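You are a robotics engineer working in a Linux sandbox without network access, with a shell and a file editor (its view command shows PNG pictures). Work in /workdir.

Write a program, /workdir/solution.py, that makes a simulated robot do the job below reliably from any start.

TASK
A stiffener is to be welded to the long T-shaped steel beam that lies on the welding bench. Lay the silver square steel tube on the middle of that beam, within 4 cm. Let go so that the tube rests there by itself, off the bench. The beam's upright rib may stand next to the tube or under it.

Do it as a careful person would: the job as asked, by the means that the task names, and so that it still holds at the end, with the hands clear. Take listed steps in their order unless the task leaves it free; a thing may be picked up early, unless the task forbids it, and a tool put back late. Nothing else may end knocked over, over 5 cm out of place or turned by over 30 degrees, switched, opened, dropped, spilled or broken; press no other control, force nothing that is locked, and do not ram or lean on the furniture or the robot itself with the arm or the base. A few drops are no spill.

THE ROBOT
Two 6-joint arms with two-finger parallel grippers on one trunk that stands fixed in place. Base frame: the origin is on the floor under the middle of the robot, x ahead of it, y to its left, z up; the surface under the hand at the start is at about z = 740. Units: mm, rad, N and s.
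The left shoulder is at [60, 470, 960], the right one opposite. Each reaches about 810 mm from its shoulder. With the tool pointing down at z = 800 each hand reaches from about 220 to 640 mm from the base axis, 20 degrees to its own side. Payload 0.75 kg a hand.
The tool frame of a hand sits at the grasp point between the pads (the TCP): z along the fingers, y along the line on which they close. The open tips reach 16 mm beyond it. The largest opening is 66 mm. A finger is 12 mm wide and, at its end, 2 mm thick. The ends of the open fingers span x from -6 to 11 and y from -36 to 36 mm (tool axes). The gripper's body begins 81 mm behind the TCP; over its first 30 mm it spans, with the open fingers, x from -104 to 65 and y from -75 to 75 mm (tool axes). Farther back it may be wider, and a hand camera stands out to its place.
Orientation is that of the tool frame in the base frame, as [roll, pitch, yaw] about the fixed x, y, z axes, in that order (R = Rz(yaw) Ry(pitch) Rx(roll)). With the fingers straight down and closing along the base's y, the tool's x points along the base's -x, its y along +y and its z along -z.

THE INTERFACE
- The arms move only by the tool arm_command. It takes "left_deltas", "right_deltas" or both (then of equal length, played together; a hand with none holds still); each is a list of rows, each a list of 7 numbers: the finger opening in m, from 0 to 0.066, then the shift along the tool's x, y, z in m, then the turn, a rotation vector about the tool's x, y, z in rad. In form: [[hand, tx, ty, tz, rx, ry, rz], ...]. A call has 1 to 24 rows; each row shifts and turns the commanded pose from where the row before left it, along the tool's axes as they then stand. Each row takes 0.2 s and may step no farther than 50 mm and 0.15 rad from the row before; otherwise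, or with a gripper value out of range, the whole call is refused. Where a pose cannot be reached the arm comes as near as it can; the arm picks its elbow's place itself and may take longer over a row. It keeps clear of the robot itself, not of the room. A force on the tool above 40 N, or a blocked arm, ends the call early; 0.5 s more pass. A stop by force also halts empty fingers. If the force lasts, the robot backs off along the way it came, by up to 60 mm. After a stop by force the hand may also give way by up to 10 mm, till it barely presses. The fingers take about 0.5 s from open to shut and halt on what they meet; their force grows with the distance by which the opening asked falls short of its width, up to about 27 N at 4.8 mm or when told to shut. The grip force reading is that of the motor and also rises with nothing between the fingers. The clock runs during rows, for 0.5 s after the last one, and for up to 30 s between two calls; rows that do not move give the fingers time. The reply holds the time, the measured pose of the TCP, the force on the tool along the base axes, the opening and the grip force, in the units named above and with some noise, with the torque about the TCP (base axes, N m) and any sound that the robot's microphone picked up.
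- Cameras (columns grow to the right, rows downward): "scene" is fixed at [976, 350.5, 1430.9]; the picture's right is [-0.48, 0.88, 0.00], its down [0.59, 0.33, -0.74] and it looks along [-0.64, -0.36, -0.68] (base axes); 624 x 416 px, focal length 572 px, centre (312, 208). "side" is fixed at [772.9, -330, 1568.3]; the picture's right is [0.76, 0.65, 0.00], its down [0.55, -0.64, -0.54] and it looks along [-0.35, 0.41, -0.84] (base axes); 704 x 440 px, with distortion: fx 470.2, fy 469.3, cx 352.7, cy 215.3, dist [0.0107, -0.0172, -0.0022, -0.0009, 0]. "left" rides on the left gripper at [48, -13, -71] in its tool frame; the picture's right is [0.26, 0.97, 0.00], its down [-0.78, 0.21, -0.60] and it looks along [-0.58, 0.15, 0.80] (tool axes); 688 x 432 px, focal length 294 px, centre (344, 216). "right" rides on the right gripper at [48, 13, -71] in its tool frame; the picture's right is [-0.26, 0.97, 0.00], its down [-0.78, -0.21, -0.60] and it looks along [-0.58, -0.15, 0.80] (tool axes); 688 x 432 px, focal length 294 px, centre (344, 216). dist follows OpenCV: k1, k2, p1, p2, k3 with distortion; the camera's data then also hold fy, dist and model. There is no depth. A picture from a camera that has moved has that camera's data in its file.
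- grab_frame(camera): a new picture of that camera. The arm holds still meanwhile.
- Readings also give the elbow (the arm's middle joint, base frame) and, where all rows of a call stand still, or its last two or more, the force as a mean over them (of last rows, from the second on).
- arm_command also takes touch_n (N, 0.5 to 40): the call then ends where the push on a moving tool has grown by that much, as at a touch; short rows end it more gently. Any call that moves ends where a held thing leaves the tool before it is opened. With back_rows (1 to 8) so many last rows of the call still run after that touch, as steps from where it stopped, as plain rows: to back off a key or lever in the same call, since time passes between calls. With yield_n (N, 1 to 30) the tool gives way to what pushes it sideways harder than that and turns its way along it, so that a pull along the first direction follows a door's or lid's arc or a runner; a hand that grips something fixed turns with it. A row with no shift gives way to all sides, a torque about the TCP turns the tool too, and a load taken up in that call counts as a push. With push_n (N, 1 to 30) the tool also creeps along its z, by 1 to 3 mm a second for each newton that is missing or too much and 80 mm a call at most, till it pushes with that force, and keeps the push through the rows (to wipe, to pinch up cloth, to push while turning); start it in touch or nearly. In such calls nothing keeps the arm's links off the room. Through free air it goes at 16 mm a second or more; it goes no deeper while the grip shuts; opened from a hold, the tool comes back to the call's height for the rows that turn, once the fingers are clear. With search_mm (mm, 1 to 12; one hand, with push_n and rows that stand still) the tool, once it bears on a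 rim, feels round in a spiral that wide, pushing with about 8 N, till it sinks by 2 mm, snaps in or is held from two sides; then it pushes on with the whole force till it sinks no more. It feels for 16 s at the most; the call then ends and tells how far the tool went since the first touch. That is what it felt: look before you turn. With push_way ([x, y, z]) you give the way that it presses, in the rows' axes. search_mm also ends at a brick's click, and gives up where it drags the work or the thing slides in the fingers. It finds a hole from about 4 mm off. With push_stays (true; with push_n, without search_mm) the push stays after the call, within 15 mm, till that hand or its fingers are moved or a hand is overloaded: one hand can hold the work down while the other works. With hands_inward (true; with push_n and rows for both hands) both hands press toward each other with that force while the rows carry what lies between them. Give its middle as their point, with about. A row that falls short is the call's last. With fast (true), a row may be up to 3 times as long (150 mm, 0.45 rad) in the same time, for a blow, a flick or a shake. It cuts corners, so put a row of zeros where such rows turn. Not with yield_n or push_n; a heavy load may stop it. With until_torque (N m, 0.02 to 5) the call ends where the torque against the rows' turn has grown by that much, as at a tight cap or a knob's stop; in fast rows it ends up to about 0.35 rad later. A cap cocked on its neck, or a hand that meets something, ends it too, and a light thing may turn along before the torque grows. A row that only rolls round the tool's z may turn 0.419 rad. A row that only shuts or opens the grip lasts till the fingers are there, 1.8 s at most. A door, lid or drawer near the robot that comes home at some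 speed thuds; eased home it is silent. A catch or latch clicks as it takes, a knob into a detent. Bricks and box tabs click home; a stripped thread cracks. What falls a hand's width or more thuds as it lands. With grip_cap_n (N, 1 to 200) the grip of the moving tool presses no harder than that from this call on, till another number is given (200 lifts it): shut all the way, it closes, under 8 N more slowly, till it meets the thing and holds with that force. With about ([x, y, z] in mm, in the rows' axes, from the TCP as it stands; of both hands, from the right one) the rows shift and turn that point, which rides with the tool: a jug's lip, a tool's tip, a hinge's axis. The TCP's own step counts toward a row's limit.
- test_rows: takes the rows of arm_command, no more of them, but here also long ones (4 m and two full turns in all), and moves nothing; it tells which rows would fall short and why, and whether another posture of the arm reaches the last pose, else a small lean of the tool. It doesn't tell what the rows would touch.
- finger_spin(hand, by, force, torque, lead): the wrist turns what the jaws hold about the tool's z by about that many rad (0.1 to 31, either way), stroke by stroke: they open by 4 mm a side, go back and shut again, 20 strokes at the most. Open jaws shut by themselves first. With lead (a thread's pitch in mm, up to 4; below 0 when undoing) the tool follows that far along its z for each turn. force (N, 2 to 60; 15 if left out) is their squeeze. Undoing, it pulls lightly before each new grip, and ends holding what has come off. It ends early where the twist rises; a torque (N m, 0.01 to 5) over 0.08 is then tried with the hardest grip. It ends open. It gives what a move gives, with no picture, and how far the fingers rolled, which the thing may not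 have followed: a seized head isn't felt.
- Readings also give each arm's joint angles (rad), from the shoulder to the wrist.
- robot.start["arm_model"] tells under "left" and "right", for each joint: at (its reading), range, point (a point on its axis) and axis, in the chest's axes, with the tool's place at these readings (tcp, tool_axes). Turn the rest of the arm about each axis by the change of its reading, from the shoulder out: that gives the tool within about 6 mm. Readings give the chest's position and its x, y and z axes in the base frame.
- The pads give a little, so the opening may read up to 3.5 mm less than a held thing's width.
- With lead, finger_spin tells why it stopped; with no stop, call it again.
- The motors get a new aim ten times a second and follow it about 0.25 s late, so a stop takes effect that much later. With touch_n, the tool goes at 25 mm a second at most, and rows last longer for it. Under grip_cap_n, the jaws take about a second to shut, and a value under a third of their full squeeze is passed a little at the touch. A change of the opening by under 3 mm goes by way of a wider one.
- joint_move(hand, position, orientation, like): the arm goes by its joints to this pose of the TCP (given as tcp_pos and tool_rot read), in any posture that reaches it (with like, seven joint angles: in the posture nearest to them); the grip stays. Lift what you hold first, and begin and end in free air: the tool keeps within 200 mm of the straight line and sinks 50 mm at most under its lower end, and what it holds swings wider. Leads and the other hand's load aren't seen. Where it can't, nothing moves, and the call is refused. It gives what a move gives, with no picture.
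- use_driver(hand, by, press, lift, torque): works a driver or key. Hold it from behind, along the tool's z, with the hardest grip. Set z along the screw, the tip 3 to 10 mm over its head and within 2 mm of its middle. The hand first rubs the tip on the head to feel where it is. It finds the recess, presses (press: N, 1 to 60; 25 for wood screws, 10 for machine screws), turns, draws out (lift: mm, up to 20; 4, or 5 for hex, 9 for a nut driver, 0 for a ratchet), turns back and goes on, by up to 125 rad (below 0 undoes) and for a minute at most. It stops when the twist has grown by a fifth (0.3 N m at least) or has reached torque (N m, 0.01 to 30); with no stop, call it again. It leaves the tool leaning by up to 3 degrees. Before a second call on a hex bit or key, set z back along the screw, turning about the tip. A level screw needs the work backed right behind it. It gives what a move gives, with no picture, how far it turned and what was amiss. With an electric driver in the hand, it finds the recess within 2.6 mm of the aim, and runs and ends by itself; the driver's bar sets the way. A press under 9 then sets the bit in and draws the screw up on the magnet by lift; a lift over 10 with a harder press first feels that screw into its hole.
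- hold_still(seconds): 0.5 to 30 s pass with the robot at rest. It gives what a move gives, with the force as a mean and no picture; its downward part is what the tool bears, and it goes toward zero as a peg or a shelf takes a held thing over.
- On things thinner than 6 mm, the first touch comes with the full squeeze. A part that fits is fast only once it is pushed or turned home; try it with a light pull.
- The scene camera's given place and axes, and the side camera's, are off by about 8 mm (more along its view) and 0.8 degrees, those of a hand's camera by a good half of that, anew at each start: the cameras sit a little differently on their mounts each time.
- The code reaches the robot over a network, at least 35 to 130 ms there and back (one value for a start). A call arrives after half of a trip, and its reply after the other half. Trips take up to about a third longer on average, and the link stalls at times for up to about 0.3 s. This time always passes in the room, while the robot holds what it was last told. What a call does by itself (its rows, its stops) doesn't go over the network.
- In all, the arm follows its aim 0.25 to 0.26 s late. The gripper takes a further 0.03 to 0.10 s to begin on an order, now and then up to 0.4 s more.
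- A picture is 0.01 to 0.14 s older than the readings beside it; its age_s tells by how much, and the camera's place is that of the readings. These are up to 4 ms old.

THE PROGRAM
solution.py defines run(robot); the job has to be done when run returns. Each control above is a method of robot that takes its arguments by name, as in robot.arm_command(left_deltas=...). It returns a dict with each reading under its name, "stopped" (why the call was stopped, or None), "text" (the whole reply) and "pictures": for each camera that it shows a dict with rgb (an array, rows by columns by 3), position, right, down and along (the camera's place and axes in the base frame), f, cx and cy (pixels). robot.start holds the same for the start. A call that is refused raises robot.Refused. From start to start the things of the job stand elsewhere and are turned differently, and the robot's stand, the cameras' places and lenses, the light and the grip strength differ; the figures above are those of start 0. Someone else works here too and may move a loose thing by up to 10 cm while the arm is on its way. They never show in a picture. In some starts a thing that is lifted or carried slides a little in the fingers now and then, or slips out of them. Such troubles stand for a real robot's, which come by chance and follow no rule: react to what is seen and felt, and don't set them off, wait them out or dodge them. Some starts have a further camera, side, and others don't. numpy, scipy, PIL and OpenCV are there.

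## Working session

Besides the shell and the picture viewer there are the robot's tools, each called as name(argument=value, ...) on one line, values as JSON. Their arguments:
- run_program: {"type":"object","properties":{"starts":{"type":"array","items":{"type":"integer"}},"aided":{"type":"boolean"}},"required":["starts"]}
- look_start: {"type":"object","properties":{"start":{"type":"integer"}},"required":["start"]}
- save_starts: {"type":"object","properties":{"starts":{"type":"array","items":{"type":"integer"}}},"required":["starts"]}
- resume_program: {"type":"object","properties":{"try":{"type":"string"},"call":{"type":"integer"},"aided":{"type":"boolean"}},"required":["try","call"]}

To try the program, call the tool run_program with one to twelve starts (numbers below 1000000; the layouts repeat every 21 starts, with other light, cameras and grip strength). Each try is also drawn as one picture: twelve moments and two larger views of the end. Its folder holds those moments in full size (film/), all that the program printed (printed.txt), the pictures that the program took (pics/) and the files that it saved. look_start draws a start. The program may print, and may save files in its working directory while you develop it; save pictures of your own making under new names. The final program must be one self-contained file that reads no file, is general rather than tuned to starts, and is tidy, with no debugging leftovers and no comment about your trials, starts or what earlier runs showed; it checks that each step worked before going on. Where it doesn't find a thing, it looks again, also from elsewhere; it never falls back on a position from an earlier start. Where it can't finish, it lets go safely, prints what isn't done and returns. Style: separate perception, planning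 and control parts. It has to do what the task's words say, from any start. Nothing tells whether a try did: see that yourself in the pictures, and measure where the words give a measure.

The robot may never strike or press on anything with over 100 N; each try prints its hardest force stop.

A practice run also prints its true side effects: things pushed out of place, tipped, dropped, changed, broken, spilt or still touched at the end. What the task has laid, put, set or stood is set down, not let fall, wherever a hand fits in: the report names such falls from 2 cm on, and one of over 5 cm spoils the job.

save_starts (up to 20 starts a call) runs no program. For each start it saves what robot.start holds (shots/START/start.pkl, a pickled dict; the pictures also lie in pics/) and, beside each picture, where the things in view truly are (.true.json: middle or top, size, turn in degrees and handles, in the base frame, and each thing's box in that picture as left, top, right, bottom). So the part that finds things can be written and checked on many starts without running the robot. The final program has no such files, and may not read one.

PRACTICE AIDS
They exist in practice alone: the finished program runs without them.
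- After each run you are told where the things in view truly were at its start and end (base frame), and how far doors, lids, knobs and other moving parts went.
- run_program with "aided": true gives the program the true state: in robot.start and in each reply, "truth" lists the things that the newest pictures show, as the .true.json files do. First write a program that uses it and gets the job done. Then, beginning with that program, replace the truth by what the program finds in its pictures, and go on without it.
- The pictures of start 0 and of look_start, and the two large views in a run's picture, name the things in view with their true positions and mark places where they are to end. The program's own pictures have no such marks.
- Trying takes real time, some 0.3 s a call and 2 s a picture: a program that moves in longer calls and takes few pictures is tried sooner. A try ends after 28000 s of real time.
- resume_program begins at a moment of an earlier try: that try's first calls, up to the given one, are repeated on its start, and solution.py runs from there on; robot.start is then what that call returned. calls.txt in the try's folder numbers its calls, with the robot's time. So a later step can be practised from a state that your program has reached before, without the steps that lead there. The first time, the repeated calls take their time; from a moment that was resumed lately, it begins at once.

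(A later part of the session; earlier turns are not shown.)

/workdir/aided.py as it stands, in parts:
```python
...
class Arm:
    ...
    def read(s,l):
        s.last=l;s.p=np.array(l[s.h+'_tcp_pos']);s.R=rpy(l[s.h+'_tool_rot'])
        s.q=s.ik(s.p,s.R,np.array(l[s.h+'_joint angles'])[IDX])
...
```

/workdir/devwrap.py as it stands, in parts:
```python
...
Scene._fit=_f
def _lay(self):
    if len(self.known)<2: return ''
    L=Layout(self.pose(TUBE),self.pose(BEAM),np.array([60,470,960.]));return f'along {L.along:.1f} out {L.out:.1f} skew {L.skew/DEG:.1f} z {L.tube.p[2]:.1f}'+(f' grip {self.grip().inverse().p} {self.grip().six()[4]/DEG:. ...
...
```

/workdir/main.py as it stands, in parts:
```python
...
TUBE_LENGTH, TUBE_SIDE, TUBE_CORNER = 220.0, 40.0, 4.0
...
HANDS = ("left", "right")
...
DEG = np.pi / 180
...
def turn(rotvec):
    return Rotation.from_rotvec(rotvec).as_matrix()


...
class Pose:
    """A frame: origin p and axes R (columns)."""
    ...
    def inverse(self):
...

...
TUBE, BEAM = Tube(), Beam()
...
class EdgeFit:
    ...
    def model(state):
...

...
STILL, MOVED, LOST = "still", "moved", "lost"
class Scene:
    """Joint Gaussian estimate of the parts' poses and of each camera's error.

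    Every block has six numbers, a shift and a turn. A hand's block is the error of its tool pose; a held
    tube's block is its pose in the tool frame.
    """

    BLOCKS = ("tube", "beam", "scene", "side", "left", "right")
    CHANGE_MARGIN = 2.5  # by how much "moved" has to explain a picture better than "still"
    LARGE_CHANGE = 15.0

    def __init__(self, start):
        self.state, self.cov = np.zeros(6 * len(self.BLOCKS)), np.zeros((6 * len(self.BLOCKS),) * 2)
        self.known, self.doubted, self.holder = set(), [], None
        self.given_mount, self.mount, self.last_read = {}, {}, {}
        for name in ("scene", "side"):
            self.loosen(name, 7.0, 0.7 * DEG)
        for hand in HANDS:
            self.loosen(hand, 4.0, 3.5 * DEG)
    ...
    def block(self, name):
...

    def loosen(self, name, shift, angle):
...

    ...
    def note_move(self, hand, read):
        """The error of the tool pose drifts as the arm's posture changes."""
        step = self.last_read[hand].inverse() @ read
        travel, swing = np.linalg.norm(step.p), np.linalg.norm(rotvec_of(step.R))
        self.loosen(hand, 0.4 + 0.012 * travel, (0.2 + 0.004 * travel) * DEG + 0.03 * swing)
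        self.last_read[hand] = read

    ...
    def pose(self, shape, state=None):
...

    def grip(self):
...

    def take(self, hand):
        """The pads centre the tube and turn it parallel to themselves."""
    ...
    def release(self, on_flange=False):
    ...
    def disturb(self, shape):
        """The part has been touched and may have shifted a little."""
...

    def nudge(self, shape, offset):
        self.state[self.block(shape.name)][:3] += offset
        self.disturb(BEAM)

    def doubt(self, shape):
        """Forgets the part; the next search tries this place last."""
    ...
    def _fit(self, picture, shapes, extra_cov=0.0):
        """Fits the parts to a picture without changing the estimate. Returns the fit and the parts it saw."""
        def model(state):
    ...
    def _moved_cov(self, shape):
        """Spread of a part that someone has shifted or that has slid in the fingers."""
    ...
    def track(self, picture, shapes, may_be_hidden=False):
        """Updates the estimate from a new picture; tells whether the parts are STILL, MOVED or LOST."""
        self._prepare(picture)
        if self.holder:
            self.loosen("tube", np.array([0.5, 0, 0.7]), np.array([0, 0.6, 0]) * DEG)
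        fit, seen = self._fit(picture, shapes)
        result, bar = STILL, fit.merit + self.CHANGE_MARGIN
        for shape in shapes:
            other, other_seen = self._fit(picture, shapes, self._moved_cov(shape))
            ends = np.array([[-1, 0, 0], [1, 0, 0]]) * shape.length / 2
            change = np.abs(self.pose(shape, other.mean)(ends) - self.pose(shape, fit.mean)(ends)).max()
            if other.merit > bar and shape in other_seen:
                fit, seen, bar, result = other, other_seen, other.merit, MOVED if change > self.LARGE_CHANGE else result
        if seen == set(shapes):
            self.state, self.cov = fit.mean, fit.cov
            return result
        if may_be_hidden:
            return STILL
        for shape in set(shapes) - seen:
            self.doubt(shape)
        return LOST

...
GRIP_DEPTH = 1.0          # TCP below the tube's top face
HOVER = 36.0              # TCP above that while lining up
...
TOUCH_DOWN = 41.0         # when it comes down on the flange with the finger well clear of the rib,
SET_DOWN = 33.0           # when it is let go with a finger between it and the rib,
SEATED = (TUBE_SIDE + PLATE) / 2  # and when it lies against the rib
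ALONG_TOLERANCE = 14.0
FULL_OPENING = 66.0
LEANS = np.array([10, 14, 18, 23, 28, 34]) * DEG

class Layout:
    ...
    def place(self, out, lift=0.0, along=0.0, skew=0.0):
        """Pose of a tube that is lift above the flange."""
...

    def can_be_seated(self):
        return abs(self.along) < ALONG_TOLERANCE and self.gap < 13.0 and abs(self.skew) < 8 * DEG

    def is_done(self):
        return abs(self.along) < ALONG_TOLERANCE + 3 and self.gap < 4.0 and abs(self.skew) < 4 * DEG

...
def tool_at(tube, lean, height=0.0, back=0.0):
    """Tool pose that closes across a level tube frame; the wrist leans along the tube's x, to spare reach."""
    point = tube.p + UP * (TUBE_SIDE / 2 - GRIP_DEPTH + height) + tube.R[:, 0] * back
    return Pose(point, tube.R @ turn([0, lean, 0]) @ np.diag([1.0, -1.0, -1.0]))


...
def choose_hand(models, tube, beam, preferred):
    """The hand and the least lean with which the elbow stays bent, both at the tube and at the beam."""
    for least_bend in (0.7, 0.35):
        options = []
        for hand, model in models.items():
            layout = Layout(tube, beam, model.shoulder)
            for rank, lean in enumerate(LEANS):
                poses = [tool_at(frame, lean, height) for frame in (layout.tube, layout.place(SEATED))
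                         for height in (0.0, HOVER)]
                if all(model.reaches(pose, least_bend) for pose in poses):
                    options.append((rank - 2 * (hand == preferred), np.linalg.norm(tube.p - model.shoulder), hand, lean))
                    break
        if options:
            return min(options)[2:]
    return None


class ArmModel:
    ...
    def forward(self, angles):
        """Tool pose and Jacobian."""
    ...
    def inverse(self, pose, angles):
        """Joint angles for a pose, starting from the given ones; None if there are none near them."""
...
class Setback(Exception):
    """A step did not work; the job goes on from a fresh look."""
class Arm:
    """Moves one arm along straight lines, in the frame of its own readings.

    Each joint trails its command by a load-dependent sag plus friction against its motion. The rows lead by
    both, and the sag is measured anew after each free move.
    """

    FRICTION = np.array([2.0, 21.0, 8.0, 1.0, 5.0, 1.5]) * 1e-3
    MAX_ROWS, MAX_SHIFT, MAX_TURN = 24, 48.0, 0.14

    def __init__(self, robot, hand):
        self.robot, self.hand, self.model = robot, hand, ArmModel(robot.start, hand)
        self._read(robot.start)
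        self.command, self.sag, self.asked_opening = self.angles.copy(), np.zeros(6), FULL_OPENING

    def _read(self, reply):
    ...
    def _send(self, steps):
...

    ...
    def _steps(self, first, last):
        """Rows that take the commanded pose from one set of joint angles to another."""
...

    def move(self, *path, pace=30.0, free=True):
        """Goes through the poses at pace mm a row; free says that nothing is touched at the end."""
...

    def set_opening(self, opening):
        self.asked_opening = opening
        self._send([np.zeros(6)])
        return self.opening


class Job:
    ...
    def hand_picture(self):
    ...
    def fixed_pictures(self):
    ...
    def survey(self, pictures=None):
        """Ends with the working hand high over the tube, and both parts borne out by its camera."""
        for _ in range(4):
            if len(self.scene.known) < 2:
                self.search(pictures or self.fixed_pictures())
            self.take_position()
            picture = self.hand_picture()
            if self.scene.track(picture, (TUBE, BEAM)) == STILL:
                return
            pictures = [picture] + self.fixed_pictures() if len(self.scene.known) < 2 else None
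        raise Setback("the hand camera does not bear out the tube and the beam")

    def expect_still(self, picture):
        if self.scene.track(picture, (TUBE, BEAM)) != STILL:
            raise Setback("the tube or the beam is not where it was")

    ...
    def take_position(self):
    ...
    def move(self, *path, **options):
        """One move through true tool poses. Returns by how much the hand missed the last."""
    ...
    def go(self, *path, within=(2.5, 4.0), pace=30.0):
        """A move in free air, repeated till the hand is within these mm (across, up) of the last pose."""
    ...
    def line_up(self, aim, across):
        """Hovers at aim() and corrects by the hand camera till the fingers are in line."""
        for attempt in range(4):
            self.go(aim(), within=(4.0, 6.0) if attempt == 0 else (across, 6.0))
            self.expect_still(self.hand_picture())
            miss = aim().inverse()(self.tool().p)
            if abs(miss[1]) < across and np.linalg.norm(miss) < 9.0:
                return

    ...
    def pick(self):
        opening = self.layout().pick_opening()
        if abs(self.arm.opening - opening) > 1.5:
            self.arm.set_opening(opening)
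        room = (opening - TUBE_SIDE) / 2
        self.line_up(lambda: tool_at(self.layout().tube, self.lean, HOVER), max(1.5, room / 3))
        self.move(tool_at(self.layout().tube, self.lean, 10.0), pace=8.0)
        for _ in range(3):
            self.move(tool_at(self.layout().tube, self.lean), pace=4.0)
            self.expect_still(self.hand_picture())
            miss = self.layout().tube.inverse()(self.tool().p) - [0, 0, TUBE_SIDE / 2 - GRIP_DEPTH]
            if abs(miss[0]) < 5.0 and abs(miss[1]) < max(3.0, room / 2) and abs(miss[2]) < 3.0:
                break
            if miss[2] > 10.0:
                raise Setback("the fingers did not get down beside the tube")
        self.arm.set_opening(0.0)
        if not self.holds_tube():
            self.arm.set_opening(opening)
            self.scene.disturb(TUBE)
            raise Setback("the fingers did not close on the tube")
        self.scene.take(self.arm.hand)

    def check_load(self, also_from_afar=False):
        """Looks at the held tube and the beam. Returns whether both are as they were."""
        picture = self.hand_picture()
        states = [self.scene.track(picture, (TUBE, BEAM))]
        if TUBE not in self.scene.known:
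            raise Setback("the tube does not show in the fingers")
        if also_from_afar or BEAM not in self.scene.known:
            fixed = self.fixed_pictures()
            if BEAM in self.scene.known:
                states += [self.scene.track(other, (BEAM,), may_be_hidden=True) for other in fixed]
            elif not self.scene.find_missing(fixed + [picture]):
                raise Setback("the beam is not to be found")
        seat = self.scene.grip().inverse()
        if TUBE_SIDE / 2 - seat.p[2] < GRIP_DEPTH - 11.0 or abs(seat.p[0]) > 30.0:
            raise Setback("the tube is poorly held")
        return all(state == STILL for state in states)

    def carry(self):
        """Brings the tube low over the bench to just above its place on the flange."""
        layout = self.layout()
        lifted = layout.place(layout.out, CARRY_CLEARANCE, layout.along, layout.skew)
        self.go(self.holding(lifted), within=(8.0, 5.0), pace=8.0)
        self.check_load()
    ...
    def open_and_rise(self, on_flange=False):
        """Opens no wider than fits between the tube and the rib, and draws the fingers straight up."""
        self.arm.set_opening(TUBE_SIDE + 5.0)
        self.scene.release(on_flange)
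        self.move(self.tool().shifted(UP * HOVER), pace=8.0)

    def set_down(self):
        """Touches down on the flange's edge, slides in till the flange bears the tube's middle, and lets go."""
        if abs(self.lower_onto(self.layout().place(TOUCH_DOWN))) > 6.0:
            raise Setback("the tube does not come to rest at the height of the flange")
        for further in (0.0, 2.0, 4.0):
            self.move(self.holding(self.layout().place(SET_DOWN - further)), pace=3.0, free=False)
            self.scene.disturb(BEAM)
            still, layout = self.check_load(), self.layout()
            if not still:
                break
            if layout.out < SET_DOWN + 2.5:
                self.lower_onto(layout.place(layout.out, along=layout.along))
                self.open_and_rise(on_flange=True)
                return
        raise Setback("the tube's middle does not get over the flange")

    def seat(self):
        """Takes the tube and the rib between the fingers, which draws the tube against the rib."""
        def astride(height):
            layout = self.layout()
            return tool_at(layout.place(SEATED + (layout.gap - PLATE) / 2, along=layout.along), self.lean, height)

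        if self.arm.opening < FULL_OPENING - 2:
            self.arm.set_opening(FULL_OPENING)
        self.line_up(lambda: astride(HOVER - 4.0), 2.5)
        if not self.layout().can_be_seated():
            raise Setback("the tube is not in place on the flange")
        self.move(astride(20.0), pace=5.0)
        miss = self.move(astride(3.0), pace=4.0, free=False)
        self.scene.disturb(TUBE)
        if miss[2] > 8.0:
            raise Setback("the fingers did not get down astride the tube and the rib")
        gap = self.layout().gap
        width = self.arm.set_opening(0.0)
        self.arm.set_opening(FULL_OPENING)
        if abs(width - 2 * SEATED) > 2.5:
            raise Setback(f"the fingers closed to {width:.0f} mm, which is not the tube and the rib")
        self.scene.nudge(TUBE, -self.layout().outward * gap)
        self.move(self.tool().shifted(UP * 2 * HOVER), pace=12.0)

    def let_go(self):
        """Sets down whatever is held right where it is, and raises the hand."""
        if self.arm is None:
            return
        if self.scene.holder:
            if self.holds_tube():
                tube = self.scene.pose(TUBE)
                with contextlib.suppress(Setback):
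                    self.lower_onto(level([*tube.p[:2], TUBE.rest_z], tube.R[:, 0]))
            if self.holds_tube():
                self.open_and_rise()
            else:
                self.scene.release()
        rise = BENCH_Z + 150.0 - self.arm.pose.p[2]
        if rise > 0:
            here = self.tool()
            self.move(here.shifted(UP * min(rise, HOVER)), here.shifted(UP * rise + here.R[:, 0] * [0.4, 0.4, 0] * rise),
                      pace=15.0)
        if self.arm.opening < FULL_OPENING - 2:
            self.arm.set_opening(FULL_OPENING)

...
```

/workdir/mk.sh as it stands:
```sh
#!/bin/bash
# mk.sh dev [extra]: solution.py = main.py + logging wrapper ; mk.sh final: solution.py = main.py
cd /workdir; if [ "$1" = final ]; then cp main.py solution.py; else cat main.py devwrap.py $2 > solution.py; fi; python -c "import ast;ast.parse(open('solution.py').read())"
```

```bash
cd /workdir
python - <<'E'
s=open('main.py').read()
def rep(a,b,n=1):
    global s
    assert s.count(a)==n,(s.count(a),a)
    s=s.replace(a,b)

rep('''    CHANGE_MARGIN = 2.5  # by how much "moved" has to explain a picture better than "still"
    LARGE_CHANGE = 15.0
''','''    LARGE_CHANGE = 15.0
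''')
a=s.index("        fit, seen = self._fit(picture, shapes)\n        result, bar");b=s.index("        if seen == set(shapes):")
s=s[:a]+'''        still, seen = self._fit(picture, shapes)
        fit, result = still, STILL
        for shape in shapes:
            # A hand camera sees the beam's ends poorly, so it needs more evidence to call the beam moved.
            margin = 8.0 if shape is BEAM and picture.name in HANDS else 2.5
            other, other_seen = self._fit(picture, shapes, self._moved_cov(shape))
            if other.merit > max(still.merit + margin, fit.merit) and shape in other_seen:
                ends = np.array([[-1, 0, 0], [1, 0, 0]]) * shape.length / 2
                change = np.abs(self.pose(shape, other.mean)(ends) - self.pose(shape, still.mean)(ends)).max()
                fit, seen, result = other, other_seen, MOVED if change > self.LARGE_CHANGE else STILL
'''+s[b:]

rep('''SET_DOWN = 33.0           # when''','''SET_DOWN = 34.0           # when''')
rep('''FULL_OPENING = 66.0
''','''FULL_OPENING, FINGER_TIP = 66.0, 16.0
PUSH_ROLL = 22 * DEG      # lifts one finger over the rib while the other pushes the tube
PUSH_DEPTH = 13.0         # pushing fingertip below the tube's top face
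TUBE_WEIGHT = 5.0
''')
rep('''    def can_be_seated(self):
        return abs(self.along) < ALONG_TOLERANCE and self.gap < 13.0 and abs(self.skew) < 8 * DEG
''','''    def pusher(self, lean, out, height=0.0):
        """Tool pose, rolled away from the rib, whose outer fingertip is where it would touch a tube at out."""
        frame = self.place(out + TUBE_SIDE / 2, TUBE_SIDE / 2 - PUSH_DEPTH + height, self.along)
        side = np.sign(frame.R[:, 1] @ self.outward)
        axes = frame.R @ turn([-side * PUSH_ROLL, 0, 0]) @ turn([0, lean, 0]) @ POINTING_DOWN
        return Pose(frame.p - axes @ [0, -side * FULL_OPENING / 2, FINGER_TIP], axes)

    def can_be_seated(self):
        return abs(self.along) < ALONG_TOLERANCE and self.out < TOUCH_DOWN + 7.0 and abs(self.skew) < 8 * DEG
''')
rep("@ np.diag([1.0, -1.0, -1.0]))","@ POINTING_DOWN)")
rep('''LEANS = np.array''','''POINTING_DOWN = np.diag([1.0, -1.0, -1.0])
LEANS = np.array''')
rep('''                         for height in (0.0, HOVER)]
''','''                         for height in (0.0, HOVER)] + [layout.pusher(lean, SEATED)]
''')

rep("FRICTION = np.array([2.0, 21.0, 8.0, 1.0, 5.0, 1.5]) * 1e-3","FRICTION = np.array([2.0, 23.0, 8.0, 1.0, 5.0, 1.5]) * 1e-3\n    COMPLIANCE = 4e-6  # rad per N mm")
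rep('''    def set_opening(self, opening):
''','''    def relax(self):
        """Stops pressing: friction then holds the joints where they are."""
        steps, self.command = self._steps(self.command, self.angles + self.sag), self.angles + self.sag
        self._send(steps)

    def expect_load(self, weight):
        self.sag = self.sag + self.COMPLIANCE * weight * self.model.forward(self.angles)[1][2]

    def set_opening(self, opening):
''')

rep('''            self.take_position()
            picture = self.hand_picture()
            if self.scene.track(picture, (TUBE, BEAM)) == STILL:
                return
            pictures = [picture] + self.fixed_pictures() if len(self.scene.known) < 2 else None
''','''            self.take_position()
            fixed, close = self.fixed_pictures(), self.hand_picture()
            states = [self.scene.track(picture, (BEAM,), may_be_hidden=True) for picture in fixed]
            if set(states + [self.scene.track(close, (TUBE, BEAM))]) == {STILL}:
                return
            pictures = [close] + fixed
''')
rep('''    def expect_still(self, picture):
        if self.scene.track(picture, (TUBE, BEAM)) != STILL:
''','''    def expect_still(self, *shapes):
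        if self.scene.track(self.hand_picture(), shapes) != STILL:
''')
rep('''            self.expect_still(self.hand_picture())
            miss = aim()''','''            self.expect_still(TUBE, BEAM)
            miss = aim()''')
rep('''            self.expect_still(self.hand_picture())
            miss = self.layout()''','''            self.expect_still(TUBE)
            miss = self.layout()''')
rep('''        self.scene.take(self.arm.hand)
''','''        self.scene.take(self.arm.hand)
        self.arm.expect_load(TUBE_WEIGHT)
''')
rep('''        seat = self.scene.grip().inverse()
        if TUBE_SIDE / 2 - seat.p[2] < GRIP_DEPTH - 11.0 or abs(seat.p[0]) > 30.0:
            raise Setback("the tube is poorly held")
        return all(state == STILL for state in states)
''','''        return all(state == STILL for state in states)

    def check_grip(self):
        tcp = self.scene.grip().inverse().p
        if TUBE_SIDE / 2 - tcp[2] + FINGER_TIP < 7.0 or abs(tcp[0]) > 30.0:
            raise Setback("the tube is poorly held")
''')
rep('''        for _ in range(4):
            self.go(*map(self.holding''','''        for _ in range(4):
            self.check_grip()
            self.go(*map(self.holding''')
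rep('''        self.arm.set_opening(TUBE_SIDE + 5.0)
        self.scene.release(on_flange)
''','''        self.arm.expect_load(-TUBE_WEIGHT)
        self.arm.relax()
        self.arm.set_opening(TUBE_SIDE + 4.5)
        self.scene.release(on_flange)
''')
rep("if layout.out < SET_DOWN + 2.5:","if layout.out < SET_DOWN + 3.0:")
a=s.index("    def seat(self):");b=s.index("    def let_go(self):")
s=s[:a]+'''    def seat(self):
        """Pushes the tube against the rib with one fingertip, too gently to shift the beam."""
        def outside(height=0.0):
            return self.layout().pusher(self.lean, self.layout().out + 12.0, height)

        if self.arm.opening < FULL_OPENING - 2:
            self.arm.set_opening(FULL_OPENING)
        self.line_up(lambda: outside(HOVER), 5.0)
        if not self.layout().can_be_seated():
            raise Setback("the tube is not in place on the flange")
        hover, start, layout = outside(HOVER), outside(), self.layout()
        self.move(outside(8.0), pace=8.0)
        self.go(start, within=(5.0, 3.5), pace=4.0)
        self.move(layout.pusher(self.lean, SEATED - 4.0), pace=3.0, free=False)
        self.scene.nudge(TUBE, -layout.outward * layout.gap)
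        self.move(start, hover, pace=8.0)

'''+s[b:]
rep('''        self.state[self.block(shape.name)][:3] += offset
        self.disturb(BEAM)
''','''        self.state[self.block(shape.name)][:3] += offset
        self.disturb(TUBE)
        self.disturb(BEAM)
''')
open('main.py','w').write(s)
E
sed -i 's/^def _lay(self):/def _lay(self):/' devwrap.py; ./mk.sh dev
```

```text
(no output)
```

run_program(starts=[16,19,20], aided=true)

```text
start 16: the program ran to its end; ended at 67 s after 38 calls; force stops 0; side effects: none; picture: runs/009_start16/film.png
truly, at the start (base frame, mm): box tube middle [290.0, 50.0, 760.0], turned -70.0 degrees; tee beam middle [410.0, -50.0, 763.0], turned -90.0 degrees; wire brush middle [500.0, -279.0, 754.0], turned 94.0 degrees; gas nozzle middle [558.0, 231.0, 756.0], turned 50.0 degrees; bright steel plate middle [550.0, -10.0, 743.0], turned -90.0 degrees; dark steel plate middle [601.0, -10.0, 743.0], turned -90.0 degrees; torch trigger middle [526.0, 400.0, 756.0], turned to -0.0 degrees (shut 0.0, open 11.0); welding torch middle [524.0, 394.0, 756.0], turned 50.0 degrees; chipping hammer middle [682.0, 205.0, 753.0], turned 88.0 degrees
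truly, at the end (base frame, mm): box tube middle [389.0, -51.0, 766.0], turned -90.0 degrees; tee beam middle [412.0, -49.0, 763.0], turned -90.0 degrees; wire brush middle [500.0, -279.0, 754.0], turned 94.0 degrees; bright steel plate middle [550.0, -10.0, 743.0], turned -90.0 degrees; dark steel plate middle [601.0, -10.0, 743.0], turned -90.0 degrees; thick steel plate middle [650.0, -310.0, 745.0], turned -93.0 degrees; welding torch middle [524.0, 394.0, 756.0], turned 50.0 degrees; torch trigger middle [526.0, 400.0, 756.0], turned to -0.0 degrees (shut 0.0, open 11.0); gas nozzle middle [558.0, 231.0, 756.0], turned 50.0 degrees
truly, parts that move: torch trigger turns from 0 (shut) to 11 (open) degrees: -0 at the start, -0 to -0 on the way, -0 at the end
Done: the tube rests on the flange, 21 mm beside the rib's middle and 1 mm along from the beam's middle.

start 19: the program ran to its end; ended at 67 s after 38 calls; force stops 0; side effects: none; picture: runs/009_start19/film.png
truly, at the start (base frame, mm): box tube middle [290.0, 50.0, 760.0], turned -70.0 degrees; tee beam middle [410.0, -50.0, 763.0], turned -90.0 degrees; gas nozzle middle [558.0, 231.0, 756.0], turned 50.0 degrees; wire brush middle [500.0, -279.0, 754.0], turned 94.0 degrees; torch trigger middle [526.0, 400.0, 756.0], turned to -0.0 degrees (shut 0.0, open 11.0); welding torch middle [524.0, 394.0, 756.0], turned 50.0 degrees; bright steel plate middle [550.0, -10.0, 743.0], turned -90.0 degrees; chipping hammer middle [682.0, 205.0, 753.0], turned 88.0 degrees; dark steel plate middle [601.0, -10.0, 743.0], turned -90.0 degrees
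truly, at the end (base frame, mm): box tube middle [387.0, -53.0, 766.0], turned -90.0 degrees; tee beam middle [410.0, -50.0, 763.0], turned -90.0 degrees; wire brush middle [500.0, -279.0, 754.0], turned 94.0 degrees; bright steel plate middle [550.0, -10.0, 743.0], turned -90.0 degrees; dark steel plate middle [601.0, -10.0, 743.0], turned -90.0 degrees; thick steel plate middle [650.0, -310.0, 745.0], turned -93.0 degrees; welding torch middle [524.0, 394.0, 756.0], turned 50.0 degrees; torch trigger middle [526.0, 400.0, 756.0], turned to -0.0 degrees (shut 0.0, open 11.0); gas nozzle middle [558.0, 231.0, 756.0], turned 50.0 degrees
truly, parts that move: torch trigger turns from 0 (shut) to 11 (open) degrees: -0 at the start, -0 to -0 on the way, -0 at the end
Done: the tube rests on the flange, 21 mm beside the rib's middle and 2 mm along from the beam's middle.

start 20: the program ran to its end; ended at 70 s after 42 calls; force stops 0; side effects: none; picture: runs/009_start20/film.png
truly, at the start (base frame, mm): box tube middle [290.0, 50.0, 760.0], turned -70.0 degrees; tee beam middle [410.0, -50.0, 763.0], turned -90.0 degrees; wire brush middle [500.0, -279.0, 754.0], turned 94.0 degrees; gas nozzle middle [558.0, 231.0, 756.0], turned 50.0 degrees; bright steel plate middle [550.0, -10.0, 743.0], turned -90.0 degrees; torch trigger middle [526.0, 400.0, 756.0], turned to -0.0 degrees (shut 0.0, open 11.0); welding torch middle [524.0, 395.0, 756.0], turned 50.0 degrees; dark steel plate middle [601.0, -10.0, 743.0], turned -90.0 degrees; chipping hammer middle [682.0, 205.0, 753.0], turned 88.0 degrees; thick steel plate middle [650.0, -310.0, 745.0], turned -93.0 degrees
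truly, at the end (base frame, mm): box tube middle [389.0, -47.0, 766.0], turned -90.0 degrees; tee beam middle [412.0, -49.0, 763.0], turned -90.0 degrees; wire brush middle [500.0, -279.0, 754.0], turned 94.0 degrees; bright steel plate middle [550.0, -10.0, 743.0], turned -90.0 degrees; dark steel plate middle [601.0, -10.0, 743.0], turned -90.0 degrees; thick steel plate middle [650.0, -310.0, 745.0], turned -93.0 degrees; welding torch middle [524.0, 395.0, 756.0], turned 50.0 degrees; torch trigger middle [526.0, 400.0, 756.0], turned to -0.0 degrees (shut 0.0, open 11.0); gas nozzle middle [558.0, 231.0, 756.0], turned 50.0 degrees
truly, parts that move: torch trigger turns from 0 (shut) to 11 (open) degrees: -0 at the start, -0 to -0 on the way, -0 at the end
Done: the tube rests on the flange, 21 mm beside the rib's middle and 3 mm along from the beam's middle.
```

```bash
cd /workdir && cp main.py main_v2.py; cut -c1-180 runs/009_start16/out.txt | sed -n '13,60p'; cut -c1-180 runs/009_start20/out.txt | sed -n '10,60p'
```

```text
   30.1 opening 0 -> 40.1
   31.3 r carry                        [294.8  47.3 794.3] miss [-2.3  0.4 -3.5] F [ -0.   1. -14.] w 39.8 T [290, 49, 773] -70 1 B [410, -50] -90
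   track right still 45.8[t0.74/123 b0.79/161] 47.4[t0.76/124 b0.80/161] 46.1[t0.74/123 b0.80/161] along 99.2 out 120.7 skew 19.9 z 773.4 grip [ 2.7 -0.3 21.3] 10.4
   35.2 r carry                        [329.5 -52.9 796.3] miss [-0.2  0.6  4.5] F [ 11.  18. -12.] w 39.8 T [329, -50, 778] -90 1 B [410, -50] -90
   36.1 r carry                        [329.5 -52.9 796.3] miss [-0.3  0.5  1.4] F [-11. -16.  -2.] w 39.8 T [328, -50, 775] -90 1 B [410, -50] -90
   track right still 46.9[t0.66/124 b0.76/213] 63.9[t0.82/123 b0.77/255] 50.3[t0.66/124 b0.76/199] along 3.2 out 82.7 skew -1.0 z 775.0 grip [ 7.1 -0.5 25.3] 11.8
   track scene still 46.8[b0.70/337] 45.8[b0.69/337] along 3.3 out 82.7 skew -1.0 z 775.0 grip [ 7.1 -0.5 25.3] 11.8
   track side still 48.0[b0.70/340] 48.2[b0.71/340] along 3.2 out 82.8 skew -1.0 z 775.0 grip [ 7.1 -0.5 25.3] 11.8
   41.9 r move_over_flange<carry       [371.6 -56.9 800.9] miss [-0.3 -1.  -0.4] F [-13. -15.  -1.] w 39.8 T [371, -55, 778] -89 1 B [410, -50] -90
   track right still 61.0[t0.74/123 b0.83/229] 61.8[t0.75/130 b0.82/230] 61.3[t0.74/123 b0.83/229] along -1.1 out 39.4 skew -0.0 z 778.7 grip [ 8.2 -0.5 25.6] 11.9
   45.1 r lower_onto<set_down          [371.  -57.9 780.5] miss [3.4 2.2 8.1] F [ 0. -1. 10.] w 39.8 T [375, -53, 766] -90 0 B [410, -50] -90
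   46.1 r set_down                     [378.  -57.8 787.5] miss [1.1 1.8 1.3] F [-13. -15.   0.] w 39.8 T [379, -54, 766] -89 0 B [410, -50] -90
   track right still 57.2[t0.67/124 b0.84/234] 62.6[t0.71/128 b0.84/235] 57.1[t0.67/124 b0.84/234] along 6.4 out 31.5 skew 0.1 z 763.7 grip [14.7 -0.3 29.4] 12.8
   48.5 r lower_onto<set_down          [380.3 -57.3 784. ] miss [-0.1  2.   4.9] F [ 2.  4. 12.] w 39.7 T [380, -53, 766] -89 1 B [410, -50] -90
   50.4 opening 44 -> 44.9
   52.0 r open_and_rise<set_down       [379.3 -55.3 825.1] miss [-0.6  2.3  1.3] F [ -1.  -1. -10.] w 44.9 T [380, -51, 766] -89 0 B [412, -49] -90
   53.0 opening 66 -> 65.6
   54.4 r line_up<seat                 [373.  -43.3 831.6] miss [ 1.8 -1.5  0.3] F [ 9. 16. -6.] w 65.6 T [380, -51, 766] -89 0 B [412, -49] -90
   track right still 60.0[t0.74/134 b0.78/250] 60.3[t0.73/134 b0.79/250] 62.5[t0.74/134 b0.79/250] along 3.9 out 34.0 skew 0.3 z 766.0
   57.6 r seat                         [375.1 -46.3 803.7] miss [-0.6  0.2 -1.6] F [2. 4. 6.] w 65.6 T [380, -51, 766] -89 0 B [412, -49] -90
   58.8 r seat                         [375.1 -46.3 795.7] miss [ 0.5 -0.2 -0.1] F [0. 3. 6.] w 65.6 T [380, -51, 766] -89 0 B [412, -49] -90
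   61.2 r seat                         [402.  -46.  795.7] miss [-9.2  2.9 -2.1] F [-17. -15.   6.] w 66.1 T [389, -51, 766] -90 0 B [412, -49] -90
   63.5 r seat                         [375.1 -46.3 831.7] miss [1.1 1.3 3.7] F [ 2.  1. -8.] w 65.8 T [389, -51, 766] -90 0 B [412, -49] -90
   hand ('right', 10)
   65.6 r take_position<survey         [ 395.1 -183.3  970.7] miss [-2.   1.7  2.9] F [ 0.  1. -8.] w 65.8 T [389, -51, 766] -90 0 B [412, -49] -90
   track scene still 39.1[b0.65/320] 38.9[b0.65/320] along 4.2 out 23.0 skew 0.3 z 766.0
   track side still 44.5[b0.69/331] 44.9[b0.69/331] along 4.2 out 23.0 skew 0.3 z 766.0
   track right still 44.9[t0.81/73 b0.82/194] 46.7[t0.78/71 b0.82/194] 45.3[t0.82/73 b0.82/195] along -1.0 out 20.6 skew 0.1 z 766.0
PRINT Done: the tube rests on the flange, 21 mm beside the rib's middle and 1 mm along from the beam's middle.
   25.5 r pick                         [290.4  46.2 793.3] miss [-1.9  0.8 -2. ] F [-1. -0.  5.] w 66.1 T [290, 50, 760] -70 0 B [410, -50] -90
   26.6 r pick                         [290.4  46.2 783.3] miss [-1.1  0.7  0.4] F [1. 4. 5.] w 66.1 T [290, 50, 760] -70 0 B [410, -50] -90
   track right still 20.1[t0.73/148] 22.2[t0.73/146] along 99.9 out 121.1 skew 20.1 z 760.0
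   28.9 opening 0 -> 39.6
   30.1 r carry                        [287.8  46.3 803.1] miss [ 0.3 -0.5 -0.5] F [ 14.  23. -12.] w 39.6 T [287, 49, 779] -70 0 B [410, -50] -90
   track right still 47.6[t0.75/124 b0.79/174] 48.8[t0.77/123 b0.79/174] 48.2[t0.74/124 b0.79/174] along 98.3 out 124.7 skew 19.9 z 779.5 grip [-0.8 -0.3 17.3] 11.1
   33.8 r carry                        [325.8 -53.2 802.4] miss [0.  2.2 4.3] F [ 12.  16. -12.] w 39.6 T [323, -48, 785] -88 2 B [410, -50] -90
   34.5 r carry                        [325.8 -53.2 802.4] miss [ 0.6 -0.1  0.3] F [2. 3. 1.] w 39.6 T [323, -51, 781] -89 1 B [410, -50] -90
   track right still 42.3[t0.76/126 b0.78/145] 48.6[t0.76/125 b0.78/142] 51.6[t0.76/125 b0.78/202] along -2.1 out 92.4 skew 0.1 z 783.1 grip [-0.6 -0.4 17. ] 11.4
   track scene still 70.1[b0.75/469] 74.5[b0.76/469] along -0.6 out 86.2 skew 0.0 z 783.1 grip [-0.6 -0.4 17. ] 11.4
   track side still 45.5[b0.78/272] 45.6[b0.78/272] along -0.6 out 86.2 skew 0.0 z 783.1 grip [-0.6 -0.4 17. ] 11.4
   39.7 r move_over_flange<carry       [370.3 -53.3 798.8] miss [-1.8  0.6 -0.5] F [-14. -14.  -3.] w 39.6 T [365, -51, 776] -89 1 B [410, -50] -90
   track right still 63.3[t0.75/126 b0.85/232] 63.8[t0.76/126 b0.86/233] 64.2[t0.75/126 b0.86/232] along -1.2 out 46.7 skew 0.1 z 778.4 grip [-1.  -0.3 16.7] 11.4
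   42.3 r move_over_flange<carry       [372.7 -52.1 799.3] miss [0.3 0.7 0. ] F [-12. -12.   0.] w 39.6 T [370, -49, 777] -90 1 B [410, -50] -90
   track right still 65.0[t0.78/126 b0.84/236] 65.6[t0.78/125 b0.84/236] 64.8[t0.78/126 b0.83/236] along 0.1 out 42.2 skew -0.1 z 779.6 grip [-1.4 -0.3 16.7] 11.3
   45.5 r lower_onto<set_down          [372.8 -51.8 779.1] miss [2.6 1.4 8.8] F [ 3.  3. 12.] w 39.6 T [372, -48, 766] -90 0 B [410, -50] -90
   46.5 r set_down                     [379.8 -51.8 786.1] miss [-0.6  0.8  2.2] F [-15. -16.   0.] w 39.6 T [376, -49, 766] -89 0 B [410, -50] -90
   track right still 57.1[t0.64/126 b0.83/235] 61.3[t0.70/124 b0.83/234] 57.3[t0.64/126 b0.83/233] along 4.6 out 36.3 skew 0.5 z 768.2 grip [ 2.6 -0.1 17.1] 12.7
   49.2 r lower_onto<set_down          [377.9 -51.3 779.4] miss [1.9 1.  8.7] F [ 3.  4. 15.] w 39.6 T [376, -48, 766] -90 0 B [410, -50] -90
   51.0 opening 44 -> 44.7
   52.6 r open_and_rise<set_down       [378.7 -51.  824.3] miss [-0.8 -0.2  1.9] F [-2. -2. -8.] w 44.7 T [375, -47, 766] -89 0 B [412, -49] -90
   53.6 opening 66 -> 65.7
   55.0 r line_up<seat                 [372.7 -50.2 839.2] miss [ 1.5 -1.4  0.9] F [10. 14. -3.] w 65.7 T [375, -47, 766] -89 0 B [412, -49] -90
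   track right still 43.8[t0.65/130 b0.77/220] 37.9[t0.58/131 b0.62/236] 45.1[t0.65/130 b0.77/220] along -0.7 out 36.9 skew 1.0 z 765.9
   57.6 r line_up<seat                 [371.9 -60.2 834.4] miss [-0.7 -1.9 -4.5] F [ 0. -2.  2.] w 65.7 T [375, -47, 766] -89 0 B [412, -49] -90
   track right still 60.5[t0.73/146 b0.77/247] 61.4[t0.73/146 b0.77/247] 60.5[t0.73/146 b0.78/247] along -1.3 out 37.1 skew 1.0 z 765.9
   60.6 r seat                         [371.3 -59.9 805.1] miss [-1.6 -0.5 -1. ] F [-10. -11.   3.] w 65.7 T [375, -47, 766] -89 0 B [412, -49] -90
   61.6 r seat                         [371.3 -59.9 797.1] miss [-0.  -0.8 -0.2] F [1. 2. 5.] w 65.7 T [375, -47, 766] -89 0 B [412, -49] -90
   64.5 r seat                         [401.4 -60.2 797.1] miss [-3.5  1.5 -0.4] F [-12. -13.   2.] w 65.8 T [388, -47, 766] -90 0 B [412, -49] -90
   66.9 r seat                         [371.3 -59.9 833.1] miss [1.2 0.1 3.9] F [ 0. -3. -8.] w 65.7 T [389, -47, 766] -90 0 B [412, -49] -90
   hand ('right', 10)
   68.9 r take_position<survey         [ 393.9 -197.3  972. ] miss [-0.4  2.5  2.1] F [-1.  0. -9.] w 65.7 T [389, -47, 766] -90 0 B [412, -49] -90
   track scene still 67.7[b0.74/444] 68.8[b0.74/444] along -1.4 out 23.3 skew 1.0 z 765.9
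   track side still 52.2[b0.78/311] 52.2[b0.78/311] along -1.4 out 23.4 skew 0.9 z 765.9
   track right still 42.6[t0.62/70 b0.81/247] 44.4[t0.64/92 b0.73/249] 43.5[t0.58/75 b0.79/240] along 2.7 out 20.8 skew 0.5 z 766.0
PRINT Done: the tube rests on the flange, 21 mm beside the rib's middle and 3 mm along from the beam's middle.
```

View /workdir/runs/009_start20/film.png

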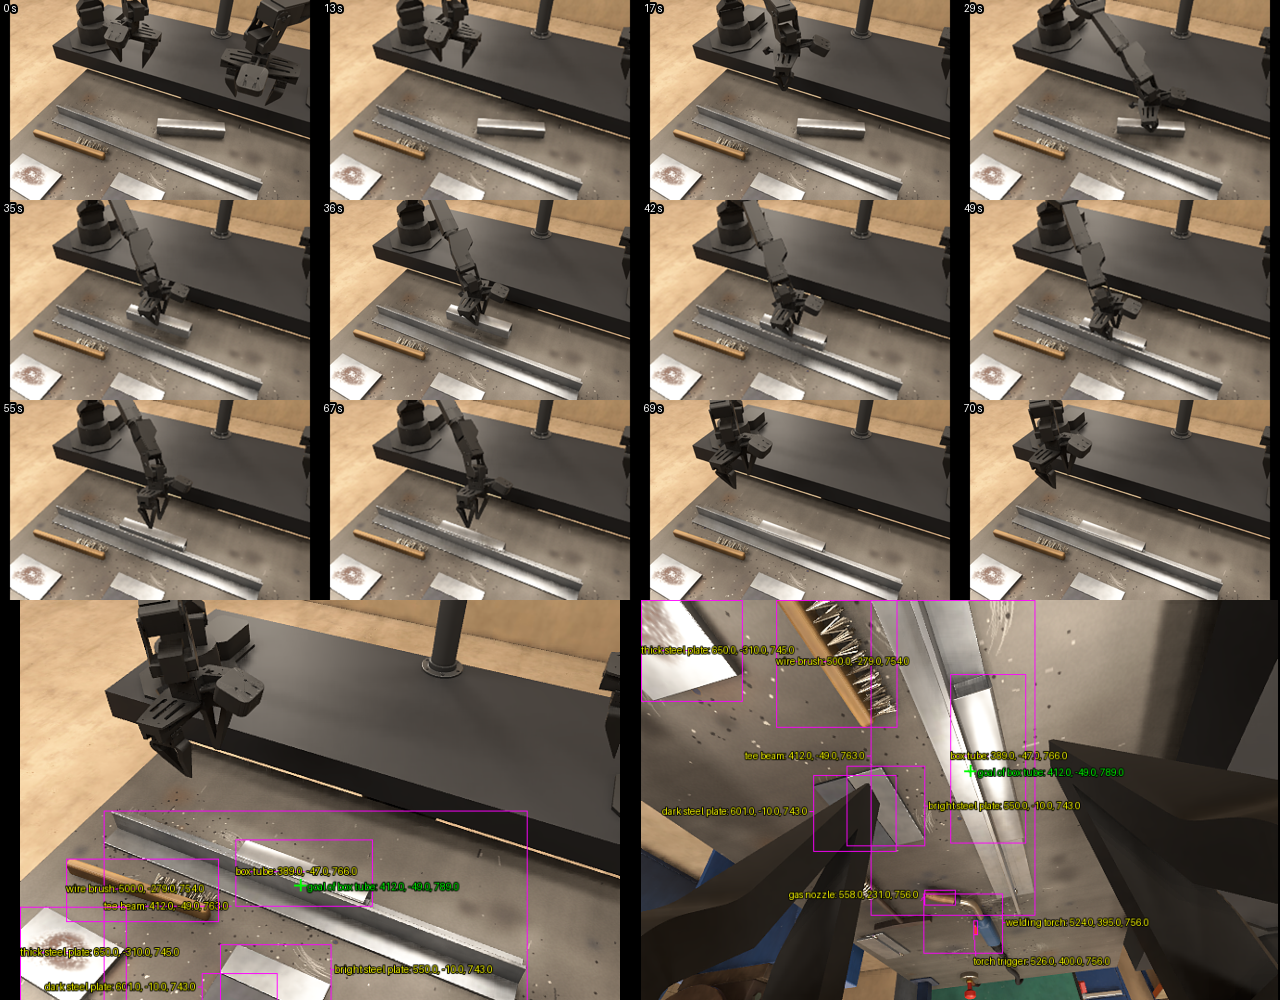

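```bash
cd /workdir
python - <<'E'
s=open('main.py').read()
def rep(a,b,n=1):
    global s
    assert s.count(a)==n,(s.count(a),a)
    s=s.replace(a,b)
rep("self.loosen(hand, 0.4 + 0.012 * travel, (0.2 + 0.004 * travel) * DEG + 0.03 * swing)",
    "self.loosen(hand, 0.6 + 0.012 * travel + 8.0 * swing, (0.4 + 0.004 * travel) * DEG + 0.05 * swing)")
rep("return abs(self.along) < ALONG_TOLERANCE + 3 and self.gap < 4.0 and abs(self.skew) < 4 * DEG",
    "return abs(self.along) < ALONG_TOLERANCE + 2 and self.gap < 3.0 and abs(self.skew) < 3 * DEG")
open('main.py','w').write(s)
E
./mk.sh dev
```

```text
(no output)
```

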